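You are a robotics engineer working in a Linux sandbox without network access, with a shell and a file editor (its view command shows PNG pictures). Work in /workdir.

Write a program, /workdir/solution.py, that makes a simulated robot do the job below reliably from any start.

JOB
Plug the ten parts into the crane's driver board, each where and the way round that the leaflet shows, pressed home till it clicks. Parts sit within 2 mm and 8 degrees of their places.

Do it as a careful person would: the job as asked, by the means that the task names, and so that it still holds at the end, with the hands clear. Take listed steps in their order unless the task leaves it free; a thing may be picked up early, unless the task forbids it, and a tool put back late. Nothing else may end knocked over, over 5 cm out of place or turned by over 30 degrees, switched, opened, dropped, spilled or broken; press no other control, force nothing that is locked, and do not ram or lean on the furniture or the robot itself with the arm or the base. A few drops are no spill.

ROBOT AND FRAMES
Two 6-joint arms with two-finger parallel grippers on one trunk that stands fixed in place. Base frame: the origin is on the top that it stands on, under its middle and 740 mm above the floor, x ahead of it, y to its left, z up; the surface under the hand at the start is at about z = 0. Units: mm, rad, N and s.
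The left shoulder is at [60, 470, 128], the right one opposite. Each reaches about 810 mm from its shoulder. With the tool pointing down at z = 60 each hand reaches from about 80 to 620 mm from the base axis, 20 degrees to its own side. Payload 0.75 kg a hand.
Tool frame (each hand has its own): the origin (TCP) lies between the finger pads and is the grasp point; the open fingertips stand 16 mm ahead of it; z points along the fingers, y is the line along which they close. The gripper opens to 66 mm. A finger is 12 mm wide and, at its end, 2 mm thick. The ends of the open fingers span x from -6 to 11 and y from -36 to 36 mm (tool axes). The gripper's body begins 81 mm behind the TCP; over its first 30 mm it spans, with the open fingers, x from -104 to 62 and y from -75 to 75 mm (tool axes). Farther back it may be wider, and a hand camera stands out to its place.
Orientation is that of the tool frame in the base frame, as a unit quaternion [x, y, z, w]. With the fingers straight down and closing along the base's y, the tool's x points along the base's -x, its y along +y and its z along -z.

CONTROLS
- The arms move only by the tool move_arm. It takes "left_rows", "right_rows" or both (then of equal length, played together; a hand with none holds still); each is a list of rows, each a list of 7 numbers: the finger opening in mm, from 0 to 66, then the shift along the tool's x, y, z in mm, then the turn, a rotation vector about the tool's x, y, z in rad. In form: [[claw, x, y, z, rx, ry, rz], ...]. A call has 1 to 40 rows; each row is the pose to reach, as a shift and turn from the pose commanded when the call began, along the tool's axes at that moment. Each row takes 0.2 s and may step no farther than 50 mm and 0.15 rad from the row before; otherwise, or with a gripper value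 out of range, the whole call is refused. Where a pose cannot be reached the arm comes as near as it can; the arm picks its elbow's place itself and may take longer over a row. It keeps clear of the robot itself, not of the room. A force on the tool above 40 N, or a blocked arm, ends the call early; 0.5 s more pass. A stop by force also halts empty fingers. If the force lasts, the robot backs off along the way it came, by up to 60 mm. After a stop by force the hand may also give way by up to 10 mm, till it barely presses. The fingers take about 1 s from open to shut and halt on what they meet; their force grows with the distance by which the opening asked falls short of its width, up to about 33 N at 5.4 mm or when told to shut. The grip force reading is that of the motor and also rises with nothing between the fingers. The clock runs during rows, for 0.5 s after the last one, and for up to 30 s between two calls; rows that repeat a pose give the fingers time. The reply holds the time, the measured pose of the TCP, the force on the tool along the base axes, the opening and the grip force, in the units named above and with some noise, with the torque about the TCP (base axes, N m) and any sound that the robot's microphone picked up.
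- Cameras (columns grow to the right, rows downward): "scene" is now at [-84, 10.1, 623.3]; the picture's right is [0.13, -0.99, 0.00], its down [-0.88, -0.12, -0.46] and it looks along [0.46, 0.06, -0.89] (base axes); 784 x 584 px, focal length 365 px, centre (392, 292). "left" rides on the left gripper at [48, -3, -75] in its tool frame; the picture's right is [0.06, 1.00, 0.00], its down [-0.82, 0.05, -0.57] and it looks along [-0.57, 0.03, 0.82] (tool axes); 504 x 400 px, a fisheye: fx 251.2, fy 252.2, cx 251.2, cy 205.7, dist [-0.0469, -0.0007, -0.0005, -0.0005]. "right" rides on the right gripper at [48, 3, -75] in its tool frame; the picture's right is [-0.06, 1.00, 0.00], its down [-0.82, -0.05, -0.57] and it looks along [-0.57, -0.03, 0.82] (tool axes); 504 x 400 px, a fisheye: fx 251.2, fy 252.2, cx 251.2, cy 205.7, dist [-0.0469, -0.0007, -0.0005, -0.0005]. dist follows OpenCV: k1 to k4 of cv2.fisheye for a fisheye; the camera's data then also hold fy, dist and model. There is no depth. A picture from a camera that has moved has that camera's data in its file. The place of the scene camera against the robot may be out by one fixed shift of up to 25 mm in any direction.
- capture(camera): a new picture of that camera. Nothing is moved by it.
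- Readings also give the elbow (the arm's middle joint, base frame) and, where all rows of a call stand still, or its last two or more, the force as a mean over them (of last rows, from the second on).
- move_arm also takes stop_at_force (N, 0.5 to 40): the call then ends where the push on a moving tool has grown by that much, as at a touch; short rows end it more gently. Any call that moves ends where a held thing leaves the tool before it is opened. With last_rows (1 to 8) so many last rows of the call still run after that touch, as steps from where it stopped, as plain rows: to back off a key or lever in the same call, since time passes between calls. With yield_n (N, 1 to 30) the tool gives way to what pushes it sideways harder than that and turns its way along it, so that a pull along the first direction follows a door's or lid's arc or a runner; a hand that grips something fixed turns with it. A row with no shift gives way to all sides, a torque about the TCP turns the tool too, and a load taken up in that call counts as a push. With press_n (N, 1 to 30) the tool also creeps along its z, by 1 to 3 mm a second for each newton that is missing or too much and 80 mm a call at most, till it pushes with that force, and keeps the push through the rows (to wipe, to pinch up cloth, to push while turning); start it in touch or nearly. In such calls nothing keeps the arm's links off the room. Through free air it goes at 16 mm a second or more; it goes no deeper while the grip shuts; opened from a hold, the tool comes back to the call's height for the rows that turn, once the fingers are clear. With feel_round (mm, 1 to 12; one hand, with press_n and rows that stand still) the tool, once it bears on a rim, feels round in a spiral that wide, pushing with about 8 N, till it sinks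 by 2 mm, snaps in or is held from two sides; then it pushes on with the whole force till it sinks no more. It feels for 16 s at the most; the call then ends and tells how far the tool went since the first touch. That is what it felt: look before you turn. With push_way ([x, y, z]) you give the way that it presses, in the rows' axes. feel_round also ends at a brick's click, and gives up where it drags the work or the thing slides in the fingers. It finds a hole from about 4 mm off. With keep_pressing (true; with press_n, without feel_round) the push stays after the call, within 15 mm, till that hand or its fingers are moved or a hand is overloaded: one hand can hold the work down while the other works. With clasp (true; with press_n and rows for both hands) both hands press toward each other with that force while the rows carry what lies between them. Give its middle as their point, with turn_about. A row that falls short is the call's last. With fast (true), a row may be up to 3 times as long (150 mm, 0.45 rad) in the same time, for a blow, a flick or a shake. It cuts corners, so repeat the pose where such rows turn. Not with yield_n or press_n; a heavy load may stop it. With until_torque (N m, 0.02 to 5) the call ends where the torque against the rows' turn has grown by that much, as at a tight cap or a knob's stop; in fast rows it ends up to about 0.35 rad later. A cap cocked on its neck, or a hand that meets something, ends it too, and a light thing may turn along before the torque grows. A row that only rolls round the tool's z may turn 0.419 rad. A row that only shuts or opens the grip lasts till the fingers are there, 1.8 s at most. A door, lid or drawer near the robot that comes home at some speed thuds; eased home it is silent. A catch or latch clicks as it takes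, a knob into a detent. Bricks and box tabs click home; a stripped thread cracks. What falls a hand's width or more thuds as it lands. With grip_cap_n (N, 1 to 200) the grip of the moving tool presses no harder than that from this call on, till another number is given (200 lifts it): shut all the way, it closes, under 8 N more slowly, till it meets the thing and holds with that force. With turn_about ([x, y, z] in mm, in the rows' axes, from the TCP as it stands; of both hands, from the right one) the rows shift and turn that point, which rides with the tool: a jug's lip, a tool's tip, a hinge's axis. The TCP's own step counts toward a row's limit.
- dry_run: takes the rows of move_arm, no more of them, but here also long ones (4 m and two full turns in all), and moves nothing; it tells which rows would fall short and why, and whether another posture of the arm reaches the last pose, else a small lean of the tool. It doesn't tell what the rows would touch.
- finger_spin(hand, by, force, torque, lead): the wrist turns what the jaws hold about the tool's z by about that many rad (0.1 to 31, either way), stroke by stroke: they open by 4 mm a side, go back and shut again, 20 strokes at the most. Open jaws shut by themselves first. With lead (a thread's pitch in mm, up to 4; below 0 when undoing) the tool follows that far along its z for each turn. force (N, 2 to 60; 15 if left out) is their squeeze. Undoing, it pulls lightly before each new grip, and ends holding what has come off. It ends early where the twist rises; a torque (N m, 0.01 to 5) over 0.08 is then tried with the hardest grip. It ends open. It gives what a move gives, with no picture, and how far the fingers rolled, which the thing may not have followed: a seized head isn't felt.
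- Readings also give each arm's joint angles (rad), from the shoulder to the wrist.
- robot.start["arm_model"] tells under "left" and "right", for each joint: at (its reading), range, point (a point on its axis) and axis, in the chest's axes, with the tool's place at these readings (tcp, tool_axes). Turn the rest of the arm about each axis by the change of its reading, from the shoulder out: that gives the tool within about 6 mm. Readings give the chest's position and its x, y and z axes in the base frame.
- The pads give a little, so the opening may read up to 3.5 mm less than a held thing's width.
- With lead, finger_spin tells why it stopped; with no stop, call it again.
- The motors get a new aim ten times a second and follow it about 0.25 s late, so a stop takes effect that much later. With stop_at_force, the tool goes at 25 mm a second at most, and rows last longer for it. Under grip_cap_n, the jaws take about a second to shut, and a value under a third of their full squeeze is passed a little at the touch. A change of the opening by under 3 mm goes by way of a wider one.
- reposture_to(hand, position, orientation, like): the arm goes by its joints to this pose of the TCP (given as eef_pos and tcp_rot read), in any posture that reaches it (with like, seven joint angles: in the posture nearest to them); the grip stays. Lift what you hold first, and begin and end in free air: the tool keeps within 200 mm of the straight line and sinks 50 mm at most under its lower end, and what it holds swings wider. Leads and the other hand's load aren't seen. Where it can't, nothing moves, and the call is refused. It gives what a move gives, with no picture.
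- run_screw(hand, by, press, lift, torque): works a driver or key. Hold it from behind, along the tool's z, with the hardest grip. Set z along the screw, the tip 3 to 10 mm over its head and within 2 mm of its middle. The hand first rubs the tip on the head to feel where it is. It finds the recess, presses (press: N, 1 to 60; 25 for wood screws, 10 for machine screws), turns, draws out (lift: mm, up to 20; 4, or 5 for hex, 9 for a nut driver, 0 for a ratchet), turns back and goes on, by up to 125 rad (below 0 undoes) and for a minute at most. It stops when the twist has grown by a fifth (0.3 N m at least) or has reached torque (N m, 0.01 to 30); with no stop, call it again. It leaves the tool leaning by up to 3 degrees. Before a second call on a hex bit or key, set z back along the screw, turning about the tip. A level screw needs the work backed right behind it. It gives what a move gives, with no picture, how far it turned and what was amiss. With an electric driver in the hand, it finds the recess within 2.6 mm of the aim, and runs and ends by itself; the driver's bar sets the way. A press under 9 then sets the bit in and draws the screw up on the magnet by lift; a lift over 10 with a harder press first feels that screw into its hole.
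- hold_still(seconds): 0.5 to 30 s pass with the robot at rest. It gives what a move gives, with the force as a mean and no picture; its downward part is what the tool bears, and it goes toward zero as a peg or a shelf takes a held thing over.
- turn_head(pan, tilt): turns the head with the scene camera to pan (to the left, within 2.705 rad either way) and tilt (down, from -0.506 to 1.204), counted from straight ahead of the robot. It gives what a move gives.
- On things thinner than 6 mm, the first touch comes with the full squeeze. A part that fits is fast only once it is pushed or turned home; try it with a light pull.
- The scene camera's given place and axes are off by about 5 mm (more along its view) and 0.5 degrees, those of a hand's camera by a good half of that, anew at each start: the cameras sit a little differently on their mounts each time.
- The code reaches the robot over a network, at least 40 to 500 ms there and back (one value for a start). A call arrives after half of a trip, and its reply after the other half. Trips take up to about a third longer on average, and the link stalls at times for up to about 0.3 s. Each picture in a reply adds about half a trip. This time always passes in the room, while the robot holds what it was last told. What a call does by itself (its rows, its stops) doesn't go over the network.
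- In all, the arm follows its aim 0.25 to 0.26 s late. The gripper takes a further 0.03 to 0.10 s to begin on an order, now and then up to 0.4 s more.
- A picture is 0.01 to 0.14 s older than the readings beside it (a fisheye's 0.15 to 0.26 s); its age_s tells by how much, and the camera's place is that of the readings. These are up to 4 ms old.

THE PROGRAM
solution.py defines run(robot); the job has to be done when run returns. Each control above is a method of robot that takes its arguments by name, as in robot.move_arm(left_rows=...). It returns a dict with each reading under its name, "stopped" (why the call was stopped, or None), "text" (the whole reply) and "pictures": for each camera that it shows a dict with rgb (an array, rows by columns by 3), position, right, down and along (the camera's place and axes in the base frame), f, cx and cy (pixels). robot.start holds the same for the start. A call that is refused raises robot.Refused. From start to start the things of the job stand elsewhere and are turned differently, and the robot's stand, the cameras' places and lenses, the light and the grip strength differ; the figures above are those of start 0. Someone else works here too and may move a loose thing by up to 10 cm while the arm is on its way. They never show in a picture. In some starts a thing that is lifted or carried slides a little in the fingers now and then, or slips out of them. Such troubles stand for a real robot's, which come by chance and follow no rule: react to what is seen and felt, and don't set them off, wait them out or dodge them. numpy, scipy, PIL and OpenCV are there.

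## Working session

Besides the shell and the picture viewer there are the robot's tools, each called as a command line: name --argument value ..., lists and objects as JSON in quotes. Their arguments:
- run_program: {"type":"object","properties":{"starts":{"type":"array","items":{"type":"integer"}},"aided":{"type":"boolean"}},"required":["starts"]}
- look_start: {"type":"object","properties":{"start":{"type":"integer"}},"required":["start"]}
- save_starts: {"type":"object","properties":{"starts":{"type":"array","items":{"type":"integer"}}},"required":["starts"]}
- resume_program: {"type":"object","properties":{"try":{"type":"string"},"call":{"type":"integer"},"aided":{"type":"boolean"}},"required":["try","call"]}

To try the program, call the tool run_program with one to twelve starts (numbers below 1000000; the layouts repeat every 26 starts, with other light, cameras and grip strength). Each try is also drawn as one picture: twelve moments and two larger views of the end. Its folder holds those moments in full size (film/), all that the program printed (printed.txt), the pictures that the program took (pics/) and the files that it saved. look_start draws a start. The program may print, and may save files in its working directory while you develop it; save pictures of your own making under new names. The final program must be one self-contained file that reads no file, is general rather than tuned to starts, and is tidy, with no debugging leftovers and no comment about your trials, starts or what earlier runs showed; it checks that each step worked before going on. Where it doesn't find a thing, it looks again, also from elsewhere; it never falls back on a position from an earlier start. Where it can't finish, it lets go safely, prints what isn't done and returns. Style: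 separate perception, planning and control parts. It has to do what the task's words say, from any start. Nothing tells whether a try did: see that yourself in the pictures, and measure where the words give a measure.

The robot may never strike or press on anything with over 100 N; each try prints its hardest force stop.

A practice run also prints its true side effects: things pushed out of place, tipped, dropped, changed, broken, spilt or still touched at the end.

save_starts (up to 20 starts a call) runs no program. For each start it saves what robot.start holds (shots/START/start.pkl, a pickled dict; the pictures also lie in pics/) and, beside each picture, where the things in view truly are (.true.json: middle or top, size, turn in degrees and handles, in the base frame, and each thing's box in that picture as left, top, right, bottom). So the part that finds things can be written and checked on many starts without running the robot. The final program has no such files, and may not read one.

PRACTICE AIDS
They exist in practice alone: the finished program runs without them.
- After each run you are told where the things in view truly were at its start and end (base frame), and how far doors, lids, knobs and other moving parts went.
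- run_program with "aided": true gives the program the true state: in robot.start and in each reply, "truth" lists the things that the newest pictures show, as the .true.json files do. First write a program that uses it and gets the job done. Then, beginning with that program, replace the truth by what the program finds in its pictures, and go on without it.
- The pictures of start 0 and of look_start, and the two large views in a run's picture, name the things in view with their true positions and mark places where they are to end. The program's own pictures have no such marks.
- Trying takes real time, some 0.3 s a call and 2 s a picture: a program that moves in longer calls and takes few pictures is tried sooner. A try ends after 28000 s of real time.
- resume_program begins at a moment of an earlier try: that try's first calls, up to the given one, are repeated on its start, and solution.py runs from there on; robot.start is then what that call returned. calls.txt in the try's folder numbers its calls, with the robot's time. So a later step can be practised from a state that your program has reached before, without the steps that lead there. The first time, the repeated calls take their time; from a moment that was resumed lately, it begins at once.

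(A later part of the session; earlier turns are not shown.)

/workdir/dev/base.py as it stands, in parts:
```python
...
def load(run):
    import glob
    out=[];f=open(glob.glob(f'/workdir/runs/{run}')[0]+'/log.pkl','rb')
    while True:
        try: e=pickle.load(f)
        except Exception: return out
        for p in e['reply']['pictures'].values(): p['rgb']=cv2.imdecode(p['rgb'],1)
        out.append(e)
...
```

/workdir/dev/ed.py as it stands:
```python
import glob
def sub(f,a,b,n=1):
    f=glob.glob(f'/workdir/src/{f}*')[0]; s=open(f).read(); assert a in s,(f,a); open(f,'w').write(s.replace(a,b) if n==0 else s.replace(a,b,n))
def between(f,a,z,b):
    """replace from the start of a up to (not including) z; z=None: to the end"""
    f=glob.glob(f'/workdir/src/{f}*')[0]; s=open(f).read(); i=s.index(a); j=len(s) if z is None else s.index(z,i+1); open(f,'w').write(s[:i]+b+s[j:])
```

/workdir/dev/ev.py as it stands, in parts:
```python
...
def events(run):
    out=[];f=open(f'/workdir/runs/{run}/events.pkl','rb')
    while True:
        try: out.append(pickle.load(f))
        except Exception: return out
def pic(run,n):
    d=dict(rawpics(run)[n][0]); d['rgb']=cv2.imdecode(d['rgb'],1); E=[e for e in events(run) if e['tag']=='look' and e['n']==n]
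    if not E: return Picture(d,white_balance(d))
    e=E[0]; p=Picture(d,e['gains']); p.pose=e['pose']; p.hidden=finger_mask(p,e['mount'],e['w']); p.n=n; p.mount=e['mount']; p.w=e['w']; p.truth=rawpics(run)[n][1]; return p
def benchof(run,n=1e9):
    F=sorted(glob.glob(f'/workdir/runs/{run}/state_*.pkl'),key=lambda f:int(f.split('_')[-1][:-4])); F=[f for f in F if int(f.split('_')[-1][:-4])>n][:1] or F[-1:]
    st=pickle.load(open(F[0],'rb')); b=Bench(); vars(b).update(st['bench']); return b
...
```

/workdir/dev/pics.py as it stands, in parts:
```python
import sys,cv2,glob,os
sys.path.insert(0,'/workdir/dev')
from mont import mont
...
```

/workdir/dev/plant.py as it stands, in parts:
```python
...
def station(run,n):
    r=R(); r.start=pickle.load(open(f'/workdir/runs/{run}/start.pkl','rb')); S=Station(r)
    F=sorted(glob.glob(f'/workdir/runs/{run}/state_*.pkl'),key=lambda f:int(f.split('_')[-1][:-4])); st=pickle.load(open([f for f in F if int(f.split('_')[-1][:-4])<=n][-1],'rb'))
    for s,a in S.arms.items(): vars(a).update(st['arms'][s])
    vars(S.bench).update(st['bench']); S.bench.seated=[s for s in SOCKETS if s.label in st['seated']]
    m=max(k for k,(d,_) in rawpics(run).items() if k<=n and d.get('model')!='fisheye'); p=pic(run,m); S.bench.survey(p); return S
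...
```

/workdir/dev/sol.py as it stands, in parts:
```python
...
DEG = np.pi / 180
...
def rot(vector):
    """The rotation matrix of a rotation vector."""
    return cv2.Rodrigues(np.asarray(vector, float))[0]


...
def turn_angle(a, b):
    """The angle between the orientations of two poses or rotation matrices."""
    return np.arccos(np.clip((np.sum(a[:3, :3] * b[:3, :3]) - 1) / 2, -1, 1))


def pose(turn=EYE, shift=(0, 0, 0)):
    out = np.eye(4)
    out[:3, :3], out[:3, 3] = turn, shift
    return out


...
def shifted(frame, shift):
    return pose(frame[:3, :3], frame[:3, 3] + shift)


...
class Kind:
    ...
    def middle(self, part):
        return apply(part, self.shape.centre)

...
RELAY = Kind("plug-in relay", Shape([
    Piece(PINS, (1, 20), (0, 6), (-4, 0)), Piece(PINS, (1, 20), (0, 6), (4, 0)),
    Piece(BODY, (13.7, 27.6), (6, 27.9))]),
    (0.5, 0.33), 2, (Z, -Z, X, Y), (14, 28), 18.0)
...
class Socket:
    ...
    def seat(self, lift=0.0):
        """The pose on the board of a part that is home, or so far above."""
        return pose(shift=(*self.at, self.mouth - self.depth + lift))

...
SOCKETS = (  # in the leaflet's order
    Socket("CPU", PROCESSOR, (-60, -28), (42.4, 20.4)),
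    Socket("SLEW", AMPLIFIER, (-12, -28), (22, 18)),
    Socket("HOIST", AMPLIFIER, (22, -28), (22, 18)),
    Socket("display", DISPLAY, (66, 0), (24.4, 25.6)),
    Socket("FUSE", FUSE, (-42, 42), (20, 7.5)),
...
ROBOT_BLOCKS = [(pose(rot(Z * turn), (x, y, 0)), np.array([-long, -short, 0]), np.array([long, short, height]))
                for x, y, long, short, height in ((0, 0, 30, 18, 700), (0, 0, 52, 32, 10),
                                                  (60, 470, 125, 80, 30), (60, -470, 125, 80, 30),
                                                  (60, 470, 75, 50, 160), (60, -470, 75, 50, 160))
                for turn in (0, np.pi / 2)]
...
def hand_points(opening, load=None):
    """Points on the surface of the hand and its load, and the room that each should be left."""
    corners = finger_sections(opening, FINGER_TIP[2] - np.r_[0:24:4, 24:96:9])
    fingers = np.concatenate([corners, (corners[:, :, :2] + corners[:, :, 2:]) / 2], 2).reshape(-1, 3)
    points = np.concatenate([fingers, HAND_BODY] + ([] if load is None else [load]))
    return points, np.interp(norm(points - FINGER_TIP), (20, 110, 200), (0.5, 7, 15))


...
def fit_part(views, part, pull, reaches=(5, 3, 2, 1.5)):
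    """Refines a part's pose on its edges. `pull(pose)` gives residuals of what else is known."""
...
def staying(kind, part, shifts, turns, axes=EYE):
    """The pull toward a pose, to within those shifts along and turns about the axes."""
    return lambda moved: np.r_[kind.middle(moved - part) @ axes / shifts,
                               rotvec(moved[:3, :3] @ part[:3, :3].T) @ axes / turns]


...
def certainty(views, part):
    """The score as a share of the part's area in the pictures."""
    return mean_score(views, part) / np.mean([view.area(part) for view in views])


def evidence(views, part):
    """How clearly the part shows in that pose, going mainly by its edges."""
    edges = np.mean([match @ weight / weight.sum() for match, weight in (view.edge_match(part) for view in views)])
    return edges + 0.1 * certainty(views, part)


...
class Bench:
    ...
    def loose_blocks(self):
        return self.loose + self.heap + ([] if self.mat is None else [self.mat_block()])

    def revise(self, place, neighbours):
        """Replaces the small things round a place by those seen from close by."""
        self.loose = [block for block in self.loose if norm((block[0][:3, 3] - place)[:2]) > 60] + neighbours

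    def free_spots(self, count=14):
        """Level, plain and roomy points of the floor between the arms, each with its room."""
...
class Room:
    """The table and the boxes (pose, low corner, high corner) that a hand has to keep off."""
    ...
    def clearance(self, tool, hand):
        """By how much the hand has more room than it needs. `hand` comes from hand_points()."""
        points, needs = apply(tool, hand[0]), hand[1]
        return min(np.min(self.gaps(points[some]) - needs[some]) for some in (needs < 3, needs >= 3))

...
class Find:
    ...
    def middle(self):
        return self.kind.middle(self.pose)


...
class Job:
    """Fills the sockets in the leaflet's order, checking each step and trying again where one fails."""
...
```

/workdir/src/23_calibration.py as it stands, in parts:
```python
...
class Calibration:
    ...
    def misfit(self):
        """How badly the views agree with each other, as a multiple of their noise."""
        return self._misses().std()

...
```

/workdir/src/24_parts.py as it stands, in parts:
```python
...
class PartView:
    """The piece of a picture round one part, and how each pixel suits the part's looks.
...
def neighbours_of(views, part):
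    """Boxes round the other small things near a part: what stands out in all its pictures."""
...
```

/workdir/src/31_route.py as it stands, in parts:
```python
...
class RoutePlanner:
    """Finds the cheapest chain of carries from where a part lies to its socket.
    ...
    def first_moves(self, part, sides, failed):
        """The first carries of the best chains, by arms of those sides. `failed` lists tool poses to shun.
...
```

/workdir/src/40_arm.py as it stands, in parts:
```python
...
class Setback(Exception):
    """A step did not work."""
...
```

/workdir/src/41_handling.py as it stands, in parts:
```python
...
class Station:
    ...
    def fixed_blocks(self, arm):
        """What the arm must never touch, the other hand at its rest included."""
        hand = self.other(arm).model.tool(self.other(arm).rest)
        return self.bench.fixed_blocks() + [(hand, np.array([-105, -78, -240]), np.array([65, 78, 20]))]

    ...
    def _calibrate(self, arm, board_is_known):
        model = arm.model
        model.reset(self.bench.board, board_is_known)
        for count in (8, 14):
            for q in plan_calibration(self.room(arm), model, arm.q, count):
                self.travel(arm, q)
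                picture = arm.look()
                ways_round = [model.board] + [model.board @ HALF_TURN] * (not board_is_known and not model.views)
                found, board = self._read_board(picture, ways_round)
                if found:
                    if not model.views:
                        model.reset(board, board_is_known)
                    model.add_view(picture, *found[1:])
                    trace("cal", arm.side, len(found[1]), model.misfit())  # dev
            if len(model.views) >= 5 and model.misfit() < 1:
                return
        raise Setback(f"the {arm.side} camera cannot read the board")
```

```bash
cd /workdir && cat > /tmp/e.py <<'E'
import sys; sys.path.insert(0,'/workdir/dev')
from ed import *
sub('41','''            if len(model.views) >= 5 and model.misfit() < 1:
''','''                    if model.misfit() > 1:
                        raise Setback("the views of the board do not agree")
            if len(model.views) >= 5:
''')
E
python3 /tmp/e.py; cat > dev/plant2.py <<'E'
from plant import *
cnt=[0]; ch=RoutePlanner._cheapest
def c2(s,c): cnt[0]+=1; s.last=ch(s,c); return s.last
RoutePlanner._cheapest=c2; new=RoutePlanner._tightness
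def old(f,l): return np.inf if f<-4 else max(2-f,0)**2/20+min(max(3-l,0)/8,1.5)
for r in sorted(glob.glob('/workdir/runs/'+sys.argv[1])):
    run=r.split('/')[-1]; done=set()
    for e in events(run):
        if e['tag']=='=====': sock=[s for s in SOCKETS if s.label==e['a'][0]][0]
        if e['tag']=='examine': ex=e
        if e['tag']=='plan' and sock.label not in done:
            done.add(sock.label); S=station(run,ex['n']); b=S.bench; k=sock.kind; P=[pic(run,n) for n in ex['views']]
            b.revise(k.middle(ex['part']),neighbours_of([PartView(p,p.pose,k,k.middle(ex['part'])) for p in P],ex['part'])); out=[]
            for f in (old,new):
                RoutePlanner._tightness=staticmethod(f); cnt[0]=0; t0=time.time(); L=Room(b.loose_blocks()+ROBOT_BLOCKS)
                pl=RoutePlanner(sock,b.board,{s:a.model for s,a in S.arms.items()},{s:Room(S.fixed_blocks(a)) for s,a in S.arms.items()},L,b.free_spots())
                m=next(pl.first_moves(ex['part'],list(S.arms),[]),None)
                out.append(m and (m.side,len(pl.last[1])//2,round(float(pl.last[0]),2),round(float(L.clearance(ex['part']@m.grasp.tool,hand_points(m.grasp.opening))),1),cnt[0]))
                if out[0] and out[0][3]>0: break
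            if len(out)>1: print(run,sock.label,out,'%.1fs'%(time.time()-t0),flush=True)
E
(./py dev/plant2.py '019_*' > /tmp/p1.txt 2>&1 &  sleep 3; ./py dev/plant2.py '020_*' > /tmp/p2.txt 2>&1; wait); cat /tmp/p1.txt /tmp/p2.txt
```

```text
019_start21 FUSE [('right', 2, 5.38, -1.7, 4), ('right', 2, 5.38, -1.7, 4)] 0.2s
019_start22 FUSE [('left', 1, 2.92, -0.2, 3), ('left', 1, 2.92, -0.2, 3)] 0.2s
019_start22 K1 [('right', 2, 4.62, -23.6, 2), ('right', 3, 4.78, 7.7, 3)] 0.3s
019_start29 5 V [('right', 2, 4.07, -4.1, 6), ('right', 2, 4.07, -4.1, 6)] 0.3s
019_start30 FUSE [('left', 1, 2.75, -0.3, 4), ('left', 1, 2.75, -0.3, 4)] 0.2s
019_start41 FUSE [('left', 2, 5.14, 0.0, 4), ('left', 2, 5.14, 0.0, 4)] 0.2s
019_start42 HOIST [('right', 3, 5.85, -1.0, 6), ('right', 3, 5.85, -1.0, 6)] 0.3s
019_start44 FUSE [('left', 1, 3.12, -0.7, 4), ('left', 1, 3.12, -0.7, 4)] 0.2s
020_start26 SERVOS [('right', 2, 4.86, -22.5, 4), ('right', 3, 5.11, 2.9, 16)] 0.4s
020_start28 FUSE [('right', 2, 7.42, -3.1, 4), ('right', 2, 7.42, -3.1, 4)] 0.2s
020_start33 FUSE [('left', 1, 2.98, -2.3, 4), ('left', 1, 2.98, -2.3, 4)] 0.2s
020_start36 FUSE [('left', 1, 3.22, -1.3, 3), ('left', 1, 3.22, -1.3, 3)] 0.2s
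020_start47 FUSE [('right', 2, 5.56, -1.9, 3), ('right', 2, 5.56, -1.9, 3)] 0.2s
```

```bash
cd /workdir && cat >> dev/hooks.py <<'E'

def boardmove(job):
    P=job.plugger; s=P._sight; todo=[pose(rot(Z*0.3),(30,-50,0)),pose(rot(Z*0.05),(8,-10,0))]
    def sight(arm,hover):
        if todo: job.bench.board=job.bench.board@todo.pop(0)
        s(arm,hover)
    P._sight=sight; job.arms['left'].clicks-=1; sol.Job.ROUNDS=1
    job.run()
E
./mk "resume='020',hook=__import__('hooks').boardmove"
```

```text
(no output)
```

resume_program --try "020_start28" --call 518

```text
start 28: the program ran to its end; ended at 965 s after 84 calls; force stops 0; side effects: none; picture: runs/025_start28/film.png
truly, at the start (base frame, mm): processor module middle [405.0, -48.0, 15.0], turned 14.0 degrees; amplifier module middle [194.0, 35.0, 12.0], turned -147.0 degrees; amplifier module middle [220.0, -165.0, 12.0], turned -168.0 degrees; display module middle [126.0, -93.0, 8.0], turned -142.0 degrees; plug-in relay middle [265.0, -189.0, 20.0], turned 33.0 degrees; plug-in relay middle [393.0, -143.0, 20.0], turned -89.0 degrees; flat fuse middle [242.0, -31.0, 6.0], turned -165.0 degrees; short terminal plug middle [412.0, -237.0, 11.0], turned 16.0 degrees; long terminal plug middle [310.0, 20.0, 17.0], turned -151.0 degrees; speed knob middle [306.0, -30.0, 14.0], turned 79.0 degrees; blue club t-shirt middle [305.0, -365.0, 31.0], its own corners (two of the hem, then the upper outer ends) [[301.0, -361.0, 31.0], [307.0, -379.0, 1.0], [326.0, -308.0, 1.0], [361.0, -459.0, 1.0]], the middle of its top edge [374.0, -369.0, 2.0], 19% lying open; socketed circuit board middle [360.0, 175.0, 17.0], turned -90.0 degrees; antistatic parts board middle [360.0, -85.0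, 6.0], turned -90.0 degrees; leaflet middle [605.0, 100.0, 133.0], turned -94.0 degrees
truly, at the end (base frame, mm): processor module middle [332.0, 236.0, 29.0], turned -90.0 degrees; amplifier module middle [332.0, 153.0, 32.0], turned -90.0 degrees; amplifier module middle [332.0, 187.0, 32.0], turned -90.0 degrees; display module middle [360.0, 109.0, 28.0], turned -90.0 degrees; plug-in relay middle [396.0, 181.0, 34.0], turned 90.0 degrees; plug-in relay middle [396.0, 149.0, 34.0], turned 90.0 degrees; flat fuse middle [402.0, 217.0, 30.0], turned 90.0 degrees; short terminal plug middle [402.0, 251.0, 31.0], turned 90.0 degrees; long terminal plug middle [404.0, 107.0, 31.0], turned -90.0 degrees; speed knob middle [318.0, 107.0, 34.0], turned 15.0 degrees; blue club t-shirt middle [305.0, -365.0, 31.0], its own corners (two of the hem, then the upper outer ends) [[301.0, -361.0, 31.0], [307.0, -379.0, 1.0], [326.0, -308.0, 1.0], [361.0, -459.0, 1.0]], the middle of its top edge [374.0, -369.0, 2.0], 19% lying open; socketed circuit board middle [360.0, 175.0, 17.0], turned -90.0 degrees; antistatic parts board middle [360.0, -85.0, 6.0], turned -90.0 degrees; yellow duster middle [285.0, 708.0, 16.0], its own corners [[376.0, 805.0, 18.0], [364.0, 749.0, 16.0], [195.0, 629.0, 1.0], [239.0, 782.0, 1.0]], 33% lying open; blue bench towel middle [145.0, 740.0, 16.0], its own corners [[125.0, 735.0, 1.0], [77.0, 663.0, 2.0], [191.0, 650.0, 1.0], [194.0, 891.0, 1.0]], 39% lying open; leaflet middle [605.0, 100.0, 133.0], turned -94.0 degrees
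SPEED: the board is not where it was
Not done: no speed knob is plugged into SPEED.
seated 9 cpu 7
```

```bash
cd /workdir && ./tr 025_start28 0 9999 all | grep -vE "lower|glide" | cut -c1-130; ./py dev/ev.py 025_start28:570-620
```

```text
resumed /workdir/runs/020_start28/state_518.pkl
518 0s ===== SPEED cpu 1
524 836s examine speed knob left [304 -40.0 8.0] [305 -28.4 14.0] [-0.00 -0.00 1.00] 0.47 0.26
524 836s plan left final [-0.00 0.00 1.00] w 19 along [0.00 0.00 -1.00] [-0.00 -0.00 -1.00]
526 840s hover [0.64 0.32 0.02] 0.04 0.45
531 848s at grasp [-2.16 0.70 -0.77] 0.73 33
533 849s   readings 0.98 0.98 0.84 0.36 0.32
533 849s held 17.8 [-0.34 0.22 -0.15]
536 854s   readings 0.86 0.86 0.73 0.40 0.29
536 854s held 17.8 [-0.10 -0.27 -0.03]
536 854s board None None
538 858s PRINT SPEED: the board is not where it was
545 870s put [1.01 -1.29 1.33]
551 882s find_board [359 177 19.3] True
557 894s examine speed knob left [306 -42.0 8.0] [307 -29.4 14.6] [-0.00 -0.00 1.00] 0.49 0.28
557 894s plan left final [-0.00 0.00 1.00] w 19 along [-0.00 -0.00 -1.00] [-0.00 -0.00 -1.00]
559 898s hover [0.02 0.03 0.06] 0.08 0.45
564 906s at grasp [-0.68 -1.90 -0.90] 0.89 33
566 908s   readings 0.92 0.92 0.87 0.40 0.32
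566 908s held 17.6 [0.25 0.16 0.06]
569 913s   readings 0.77 0.77 0.58 0.37 0.26
569 913s held 17.6 [-0.19 0.01 -0.06]
569 913s board None None
571 916s find_board [359 177 19.1] True
577 926s peck [0.00 0.00] [2.02 -1.60 -0.05] 0
579 930s peck [0.00 0.00] [0.12 -0.64 -1.86] 0
581 933s peck [-0.15 0.30] [-0.18 0.42 -4.8] 0
582 934s   press 7 [-0.43 0.71 1.95] [0.62 0.47 -0.09] 0
583 936s   press 12 [-0.09 0.49 0.74] [0.56 0.37 -0.09] 1
586 941s released 1
588 942s seat [-0.12 0.16 1.18] 1.07 -0.25 -0.25
594 953s   press 10 [0.70 -1.32 0.06] [-0.66 -0.33 -0.03] 0
595 954s   press 15 [0.82 -1.29 -0.14] [-0.56 -0.39 -0.18] 0
596 955s   press 20 [0.73 -1.23 -0.16] [-0.72 -0.43 -0.18] 0
597 956s   press 25 [0.77 -1.24 -0.27] [-0.78 -0.53 -0.18] 0
599 960s pressed on top 0
601 962s seat [-0.00 0.19 1.11] 1.00 -0.15 -0.16
602 965s PRINT Not done: no speed knob is plugged into SPEED.
602 965s end cpu 7
```

View /tmp/a.png

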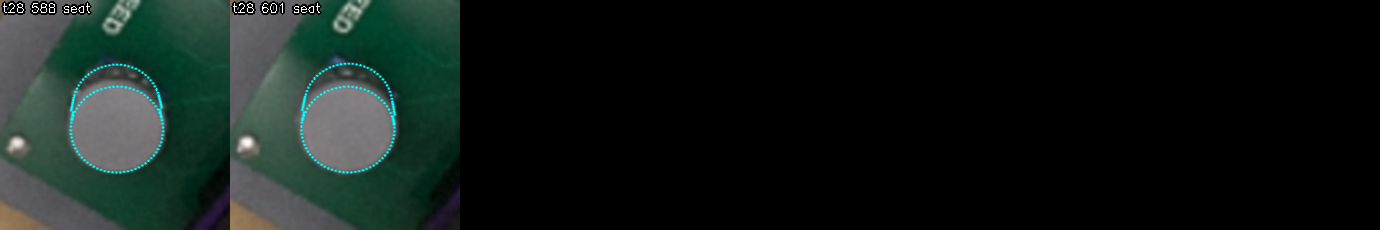

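```bash
cd /workdir && cat > dev/seatt.py <<'E'
from ev import *
import sol,collections
np.set_printoptions(precision=2,suppress=True,linewidth=200); rows=[]
def read(p,k,seat):
    v=PartView(p,p.pose,k,k.middle(seat),8); pull=staying(k,seat,(0.5,0.5,3),np.array([3,3,2])*DEG)
    part=max((fit_part([v],shifted(seat,Z*l),pull) for l in(0,3,6)),key=v.score)
    return [evidence([v],part),certainty([v],part),*k.middle(part-seat),turn_angle(part,seat)/DEG]
for r in sorted(glob.glob('/workdir/runs/'+sys.argv[1])):
    run=r.split('/')[-1]; pre=None
    for e in events(run):
        if e['tag']=='=====': sock=[s for s in SOCKETS if s.label==e['a'][0]][0]
        if e['tag']=='held': pre=e['look']
        if e['tag']=='seat':
            k=sock.kind; p=pic(run,e['look']); seat=e['part'].copy(); B=benchof(run,e['n']-1).board; seat=B@sock.seat(); seat[:3,3]=e['part'][:3,3]-e['a'][0]
            rows.append((run,e['n'],k.name,'home',read(p,k,seat)))
            rows.append((run,e['n'],k.name,'high',read(p,k,shifted(seat,-6*Z))))
            rows.append((run,e['n'],k.name,'aside',read(p,k,seat@pose(shift=(X if k is RELAY else Y)*3.3*(-1)**e['n']))))
            rows.append((run,e['n'],k.name,'empty',read(pic(run,pre),k,seat)))
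pickle.dump(rows,open('/tmp/seat.pkl','wb'))
E
./py dev/seatt.py '0[12][90]_*'; cat > /tmp/h.py <<'E'
import pickle,numpy as np
np.set_printoptions(precision=2,suppress=True,linewidth=200)
R=pickle.load(open('/tmp/seat.pkl','rb')); A=np.array([r[4] for r in R]); K=np.array([r[2] for r in R]); C=np.array([r[3] for r in R])
ev,ce,x,y,z,a=A.T; xy=np.hypot(x,y)
for k in sorted(set(K)):
    m=(K==k)&(C=='home'); e=(K==k)&(C=='empty'); print(k[:9],'ev',np.percentile(ev[m],[0,10,50]),'z',np.percentile(z[m],[0,50,100]),'xy',xy[m].max().round(2),'a',a[m].max().round(1),'empty ev',ev[e].max().round(2))
for n,m in {'now':(ce>.15)&(abs(z)<2.5)&(a<7),'ev':(ev>.21)&(abs(z)<2.5)&(a<7),'ev3':(ev>.21)&(abs(z)<3)&(a<7)&(xy<1.2),'ev4':(ev>.21)&(abs(z)<3.5)&(a<7)&(xy<1.0)}.items():
    print(n,{c:round(float(m[C==c].mean()),3) for c in ('home','high','aside','empty')})
E
python3 /tmp/h.py; cat runs/0{14,16,19,20}_*/trace.txt | grep -B3 "pressed on top" | grep -E "press" | cut -c1-70 | tail -24
```

```text
amplifier ev [0.21 0.46 0.55] z [-1.82  0.94  2.34] xy 0.34 a 1.5 empty ev 0.16
display m ev [0.31 0.46 0.5 ] z [-1.2  -0.12  0.67] xy 0.43 a 1.4 empty ev 0.15
flat fuse ev [0.46 0.54 0.63] z [-1.59 -0.25  0.83] xy 0.61 a 4.2 empty ev 0.18
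long term ev [0.43 0.45 0.53] z [0.45 1.36 3.67] xy 0.67 a 3.3 empty ev 0.25
plug-in r ev [0.59 0.67 0.74] z [0.09 1.09 2.84] xy 0.36 a 1.5 empty ev 0.21
processor ev [0.61 0.61 0.66] z [-0.51 -0.02  1.12] xy 0.38 a 2.2 empty ev 0.19
short ter ev [0.41 0.41 0.47] z [0.02 0.8  1.49] xy 0.19 a 1.1 empty ev 0.31
speed kno ev [0.23 0.24 0.27] z [-0.05  0.62  1.88] xy 0.23 a 1.4 empty ev 0.16
now {'home': 0.883, 'high': 0.033, 'aside': 0.464, 'empty': 0.205}
ev {'home': 0.979, 'high': 0.033, 'aside': 0.23, 'empty': 0.075}
ev3 {'home': 0.987, 'high': 0.054, 'aside': 0.197, 'empty': 0.075}
ev4 {'home': 0.992, 'high': 0.067, 'aside': 0.218, 'empty': 0.084}
82 144s pressed on top 1
216 346s pressed on top 1
616 946s   press 10 [1.36 -2.24 0.46] [-0.92 -0.79 0.04] 1
618 949s pressed on top 1
213 278s pressed on top 1
252 332s pressed on top 1
358 481s   press 10 [1.01 -0.94 1.38] [-0.37 -0.51 0.10] 1
360 483s pressed on top 1
168 253s   press 15 [1.29 -1.67 0.21] [-0.94 0.06 0.08] 0
169 254s   press 20 [1.20 -1.87 0.31] [-0.94 0.06 -0.00] 0
170 255s   press 25 [1.10 -1.87 0.21] [-0.94 0.06 -0.00] 0
172 257s pressed on top 0
81 162s   press 10 [1.14 -0.89 -0.20] [-0.36 -0.37 0.02] 1
83 164s pressed on top 1
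188 276s pressed on top 1
365 532s pressed on top 1
263 401s   press 10 [1.65 -1.66 -0.33] [-0.78 -0.81 -0.02] 1
265 404s pressed on top 1
157 247s pressed on top 1
87 169s   press 10 [1.26 -0.78 0.01] [-0.60 -0.58 0.20] 1
89 171s pressed on top 1
191 292s pressed on top 1
538 822s   press 10 [1.31 -1.98 -0.07] [-0.73 -0.71 0.10] 1
540 824s pressed on top 1
```

```bash
cd /workdir && wc -l src/*.py && cat src/44_plug.py
```

```text
   126 src/00_head.py
   191 src/10_shapes.py
    89 src/11_board_model.py
    49 src/12_arm_model.py
    39 src/13_hand_model.py
    85 src/20_picture.py
   171 src/21_table.py
   113 src/22_board.py
   101 src/23_calibration.py
   351 src/24_parts.py
   122 src/25_bench.py
   111 src/30_room.py
   176 src/31_route.py
   197 src/40_arm.py
   146 src/41_handling.py
    87 src/42_seek.py
    98 src/43_pick.py
   108 src/44_plug.py
   114 src/45_job.py
  2474 total


# ---- Plugging in -----------------------------------------------------------------------

class Plugger:
    """Brings a held part into its socket and presses it till it clicks."""

    HOVER, PECKS = 24.0, 8
    HAND_FORCES, TIP_FORCES = (7, 12), (10, 15, 20, 25)

    def __init__(self, station, carrier):
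        self.station, self.bench, self.carrier = station, station.bench, carrier

    def plug(self, arm, socket, goal):
        """Plugs the arm's load in. `goal` tells which of its equal ways round is meant."""
        load, seat, clicks, search = arm.load, invert(self.bench.board) @ goal, arm.clicks, None
        silent = 0
        for _ in range(4):
            before = load.pose
            self._sight(arm, shifted(seat, Z * (socket.depth + self.HOVER)))
            if search is None or norm((load.pose - before)[:3, 3]) > 0.8:
                search = MouthSearch(unit(np.cross(arm.tool[:3, 1], Z)[:2]))
            tips, home = load.pose[:3, 3], self.bench.board @ seat @ invert(load.pose)
            if self._enter(arm, shifted(home, Z * socket.depth), tips, search):
                self._press(arm, home, tips, self.HAND_FORCES, clicks)
                offset, silent = apply(arm.tool - home, tips), silent + 1
                if arm.clicks > clicks or (silent > 1 and norm(offset[:2]) < 1.4 and offset[2] < 2.6):
                    break
        else:
            raise Setback(f"the {load.kind.name} does not go in")
        self.carrier.let_go(arm, self._room_to_open(arm))
        trace("released", arm.clicks - clicks)  # dev
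        if arm.clicks <= clicks:
            self.press_home(arm, socket)
        if not self.is_home(arm, socket, arm.clicks > clicks):
            raise Setback(f"the {load.kind.name} is not home")

    def _room_to_open(self, arm):
        """By how much the fingers can open without meeting the parts that are already in."""
        room = Room(self.bench.in_base(self.bench.seated_blocks()) + ROBOT_BLOCKS)
        clear = itertools.takewhile(lambda wider: room.clearance(arm.tool, hand_points(arm.load.width + wider)) > 2.5,
                                    RELEASE + np.arange(3, 13, 3))
        return max(clear, default=RELEASE)

    def _sight(self, arm, hover):
        """Holds the load at that pose over the board, and measures both in one picture."""
        load, board = arm.load, self.bench.board
        tool = board @ hover @ invert(load.pose)
        if norm((tool - arm.tool)[:2, 3]) < 10:
            arm.glide(shifted(arm.tool, Z * (tool - arm.tool)[2, 3]), rest=2)
        else:
            self.station.travel(arm, arm.model.joints(tool))
        picture = self.carrier.inspect(arm, True)
        blocks = self.bench.board_blocks() + [load.kind.block(invert(board) @ arm.tool @ load.pose)]
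        found = self.station.finder.measure(picture, invert(picture.pose) @ board, (1, 0.3 * DEG), blocks, 3)
        trace("board", found and len(found[1]), found and (picture.pose @ found[0] @ hover - board @ hover)[:3, 3])  # dev
        if found:
            self.bench.board = picture.pose @ found[0]
        elif self.station.find_board([board]):
            self.station.travel(arm, arm.model.joints(self.bench.board @ hover @ invert(load.pose)))
        else:
            raise Setback("the board is not where it was")

    def _enter(self, arm, on_rim, tips, search):
        """Sets the part down lightly here and there till it sinks in, not beside the socket. Tells if it did."""
        clicks, beside = arm.clicks, 1.9 if arm.load.kind is FUSE else 2.6
        arm.approach(shifted(on_rim, np.r_[search.best(), 0]), tips, (6, 4, 2))
        for peck in range(self.PECKS):
            aside = np.r_[search.best(), 0]
            offset = aside + arm.lower(shifted(on_rim, aside), tips, -3.5, 4 if peck else None)
            if -2.5 < offset[2] < -0.9:
                offset = aside + arm.lower(shifted(on_rim, aside), tips, -6)
            trace("peck", aside[:2], offset, arm.clicks - clicks, tool=arm.tool)  # dev
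            if arm.clicks > clicks or (offset[2] < -2.5 and norm(offset[:2]) < beside):
                return True
            search.missed(offset[:2])
        return False

    @staticmethod
    def _press(arm, home, point, forces, clicks):
        """Presses ever harder toward that pose till there is one more click; then eases off."""
        for force in forces:
            offset = apply(arm.tool - home, point)
            if arm.clicks > clicks or offset[2] < -4 or norm(offset[:2]) > 4:
                break
            arm.press(point, force)
            trace("  press", force, apply(arm.tool - home, point), rotvec(arm.tool @ invert(home)) / DEG, arm.clicks - clicks)  # dev
        arm.press(point, 1)

    def press_home(self, arm, socket):
        """Presses on the top of a part that stands in its socket, with the tips of the shut fingers."""
        top = max(piece.high[2] for piece in socket.kind.shape.solids if np.all(piece.low[:2] * piece.high[:2] < 0))
        place, clicks = apply(self.bench.board @ socket.seat(), Z * top), arm.clicks
        yaw = heading(place - arm.kinematics.shoulder) - np.clip(arm.q[5], -2.5, 2.5)
        tool = pose(facing(yaw), place) @ pose(shift=-FINGER_TIP)
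        self.station.travel(arm, arm.model.joints(shifted(tool, Z * 35)))
        arm.grip(0)
        arm.approach(tool, FINGER_TIP, (socket.depth + 1,))
        arm.lower(tool, FINGER_TIP, -1)
        self._press(arm, tool, FINGER_TIP, self.TIP_FORCES, clicks)
        arm.glide(shifted(arm.tool, Z * 35))
        trace("pressed on top", arm.clicks - clicks)  # dev

    def is_home(self, arm, socket, clicked):
        """Looks at the socket under the hand. A click counts for more than a doubtful picture."""
        arm.grip(WIDE_OPEN)
        looks_home, turned_about = judge_seat(arm.look(), socket.kind, self.bench.board @ socket.seat())
        return (clicked or looks_home) and not turned_about
```

```bash
cd /workdir && cat src/45_job.py && cat mk && cat dev/ed.py
```

```text
# ---- The job ---------------------------------------------------------------------------

class Job:
    """Fills the sockets in the leaflet's order, checking each step and trying again where one fails."""

    ROUNDS, SETBACKS, CARRIES = 3, 8, 7

    def __init__(self, robot):
        self.station = Station(robot)
        self.bench, self.arms = self.station.bench, self.station.arms
        self.seeker, self.carrier = Seeker(self.station), Carrier(self.station)
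        self.plugger = Plugger(self.station, self.carrier)

    def run(self):
        if any(self._attempt("Getting ready", self.station.get_ready) for _ in range(self.ROUNDS)):
            for _ in range(self.ROUNDS):
                for socket in SOCKETS:
                    if skip(socket): continue  # dev
                    if socket not in self.bench.seated:
                        checkpoint(self, socket)  # dev
                        self._fill(socket)
                self._attempt("Last check", self._review)
        any(self._attempt("Standing clear", self.station.park, *self.arms.values()) for _ in range(self.ROUNDS))
        for socket in SOCKETS:
            if skip(socket): continue  # dev
            if socket not in self.bench.seated:
                print(f"Not done: no {socket.kind.name} is plugged into {socket.label}.")

    def _attempt(self, label, step, *arguments):
        """Takes a step and tells if it went through. After a setback the hands are emptied safely."""
        try:
            step(*arguments)
            return True
        except Setback as setback:
            print(f"{label}: {setback}")
        for arm in self.arms.values():
            for _ in range(3 if np.abs(arm.q - arm.rest).max() > 0.1 else 0):
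                with contextlib.suppress(Setback):
                    self.carrier.unload(arm)
                    break
        return False

    def _fill(self, socket):
        shunned = []
        any(self._attempt(socket.label, self._fetch, socket, shunned) for _ in range(self.SETBACKS))

    def _fetch(self, socket, shunned):
        """Finds a part and carries it, by stages if need be, into the socket.

        `shunned` gathers the tool poses of the grips that came to nothing.
        """
        found = self.seeker.find(socket.kind)
        if found is None:
            print(f"{socket.label}: no loose {socket.kind.name} is in sight")
            return
        for _ in range(self.CARRIES):
            found, move = self._plan(socket, found, shunned)
            shunned.append(found.pose @ move.grasp.tool)
            self.carrier.pick(found, move.grasp)
            if move.final:
                self.plugger.plug(found.arm, socket, move.goal)
                self.bench.seated.append(socket)
                return
            self.carrier.put_down(found.arm, move.goal @ invert(found.arm.load.pose))
            shunned.pop()
            found = self._see_again(socket.kind, socket.kind.middle(move.goal))
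        raise Setback(f"the {socket.kind.name} cannot be brought the right way round")

    def _see_again(self, kind, place, arm=None):
        found = self.seeker.examine(kind, place, 20, arm)
        if found is None:
            raise Setback(f"the {kind.name} is not where it was")
        return found

    def _plan(self, socket, found, shunned):
        """The next carry, and the part as seen by the arm that is to make it."""
        sides = list(self.arms)
        while move := self._next_move(socket, found, sides, shunned):
            if move.side != found.arm.side:
                sides.remove(move.side)
                found = self._see_again(socket.kind, found.middle, self.arms[move.side])
                move = self._next_move(socket, found, [move.side], shunned)
            if move:
                trace("plan", move.side, "final" if move.final else found.kind.middle(move.goal), move.goal[2, :3], "w", move.grasp.width, "along", move.grasp.tool[:3, 2], (found.pose @ move.grasp.tool)[:3, 2])  # dev
                return found, move
        raise Setback(f"no hand can get at the {socket.kind.name}")

    def _next_move(self, socket, found, sides, shunned):
        def admitted(move):
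            arm, tools = self.arms[move.side], (found.pose @ move.grasp.tool, move.goal @ move.grasp.tool)
            return all(self.station.admits(arm, arm.model.joints(shifted(tool, Z * lift - 8 * unit(tool[:3, 3]))))
                       for tool in tools for lift in (0, 45))

        fixed = {side: Room(self.station.fixed_blocks(arm)) for side, arm in self.arms.items()}
        models = {side: arm.model for side, arm in self.arms.items()}
        loose = Room(self.bench.loose_blocks() + ROBOT_BLOCKS)
        planner = RoutePlanner(socket, self.bench.board, models, fixed, loose, self.bench.free_spots())
        return next(filter(admitted, planner.first_moves(found.pose, sides, shunned)), None)

    def _review(self):
        """If a click is missing, presses the parts again and strikes off those that are not home."""
        arm, seated = self.arms["left"], self.bench.seated
        for socket in seated[::-1]:
            if self.station.clicks < len(seated):
                clicks = arm.clicks
                self.plugger.press_home(arm, socket)
                if not self.plugger.is_home(arm, socket, arm.clicks > clicks):
                    seated.remove(socket)


def run(robot):
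    Job(robot).run()
#!/bin/bash
# ./mk "only=['CPU'],resume='012'"  -> dev solution.py ; ./mk final -> the real one
cd /workdir
if [ "$1" = final ]; then python3 dev/build.py final; else python3 dev/build.py
printf 'import sys; sys.path.insert(0,"/workdir/dev")\nimport harness\ndef run(robot): harness.run(robot,%s)\n' "$1" > solution.py; fi
python3 -c "import sys;sys.path.insert(0,'dev');import sol"
import glob
def sub(f,a,b,n=1):
    f=glob.glob(f'/workdir/src/{f}*')[0]; s=open(f).read(); assert a in s,(f,a); open(f,'w').write(s.replace(a,b) if n==0 else s.replace(a,b,n))
def between(f,a,z,b):
    """replace from the start of a up to (not including) z; z=None: to the end"""
    f=glob.glob(f'/workdir/src/{f}*')[0]; s=open(f).read(); i=s.index(a); j=len(s) if z is None else s.index(z,i+1); open(f,'w').write(s[:i]+b+s[j:])
```

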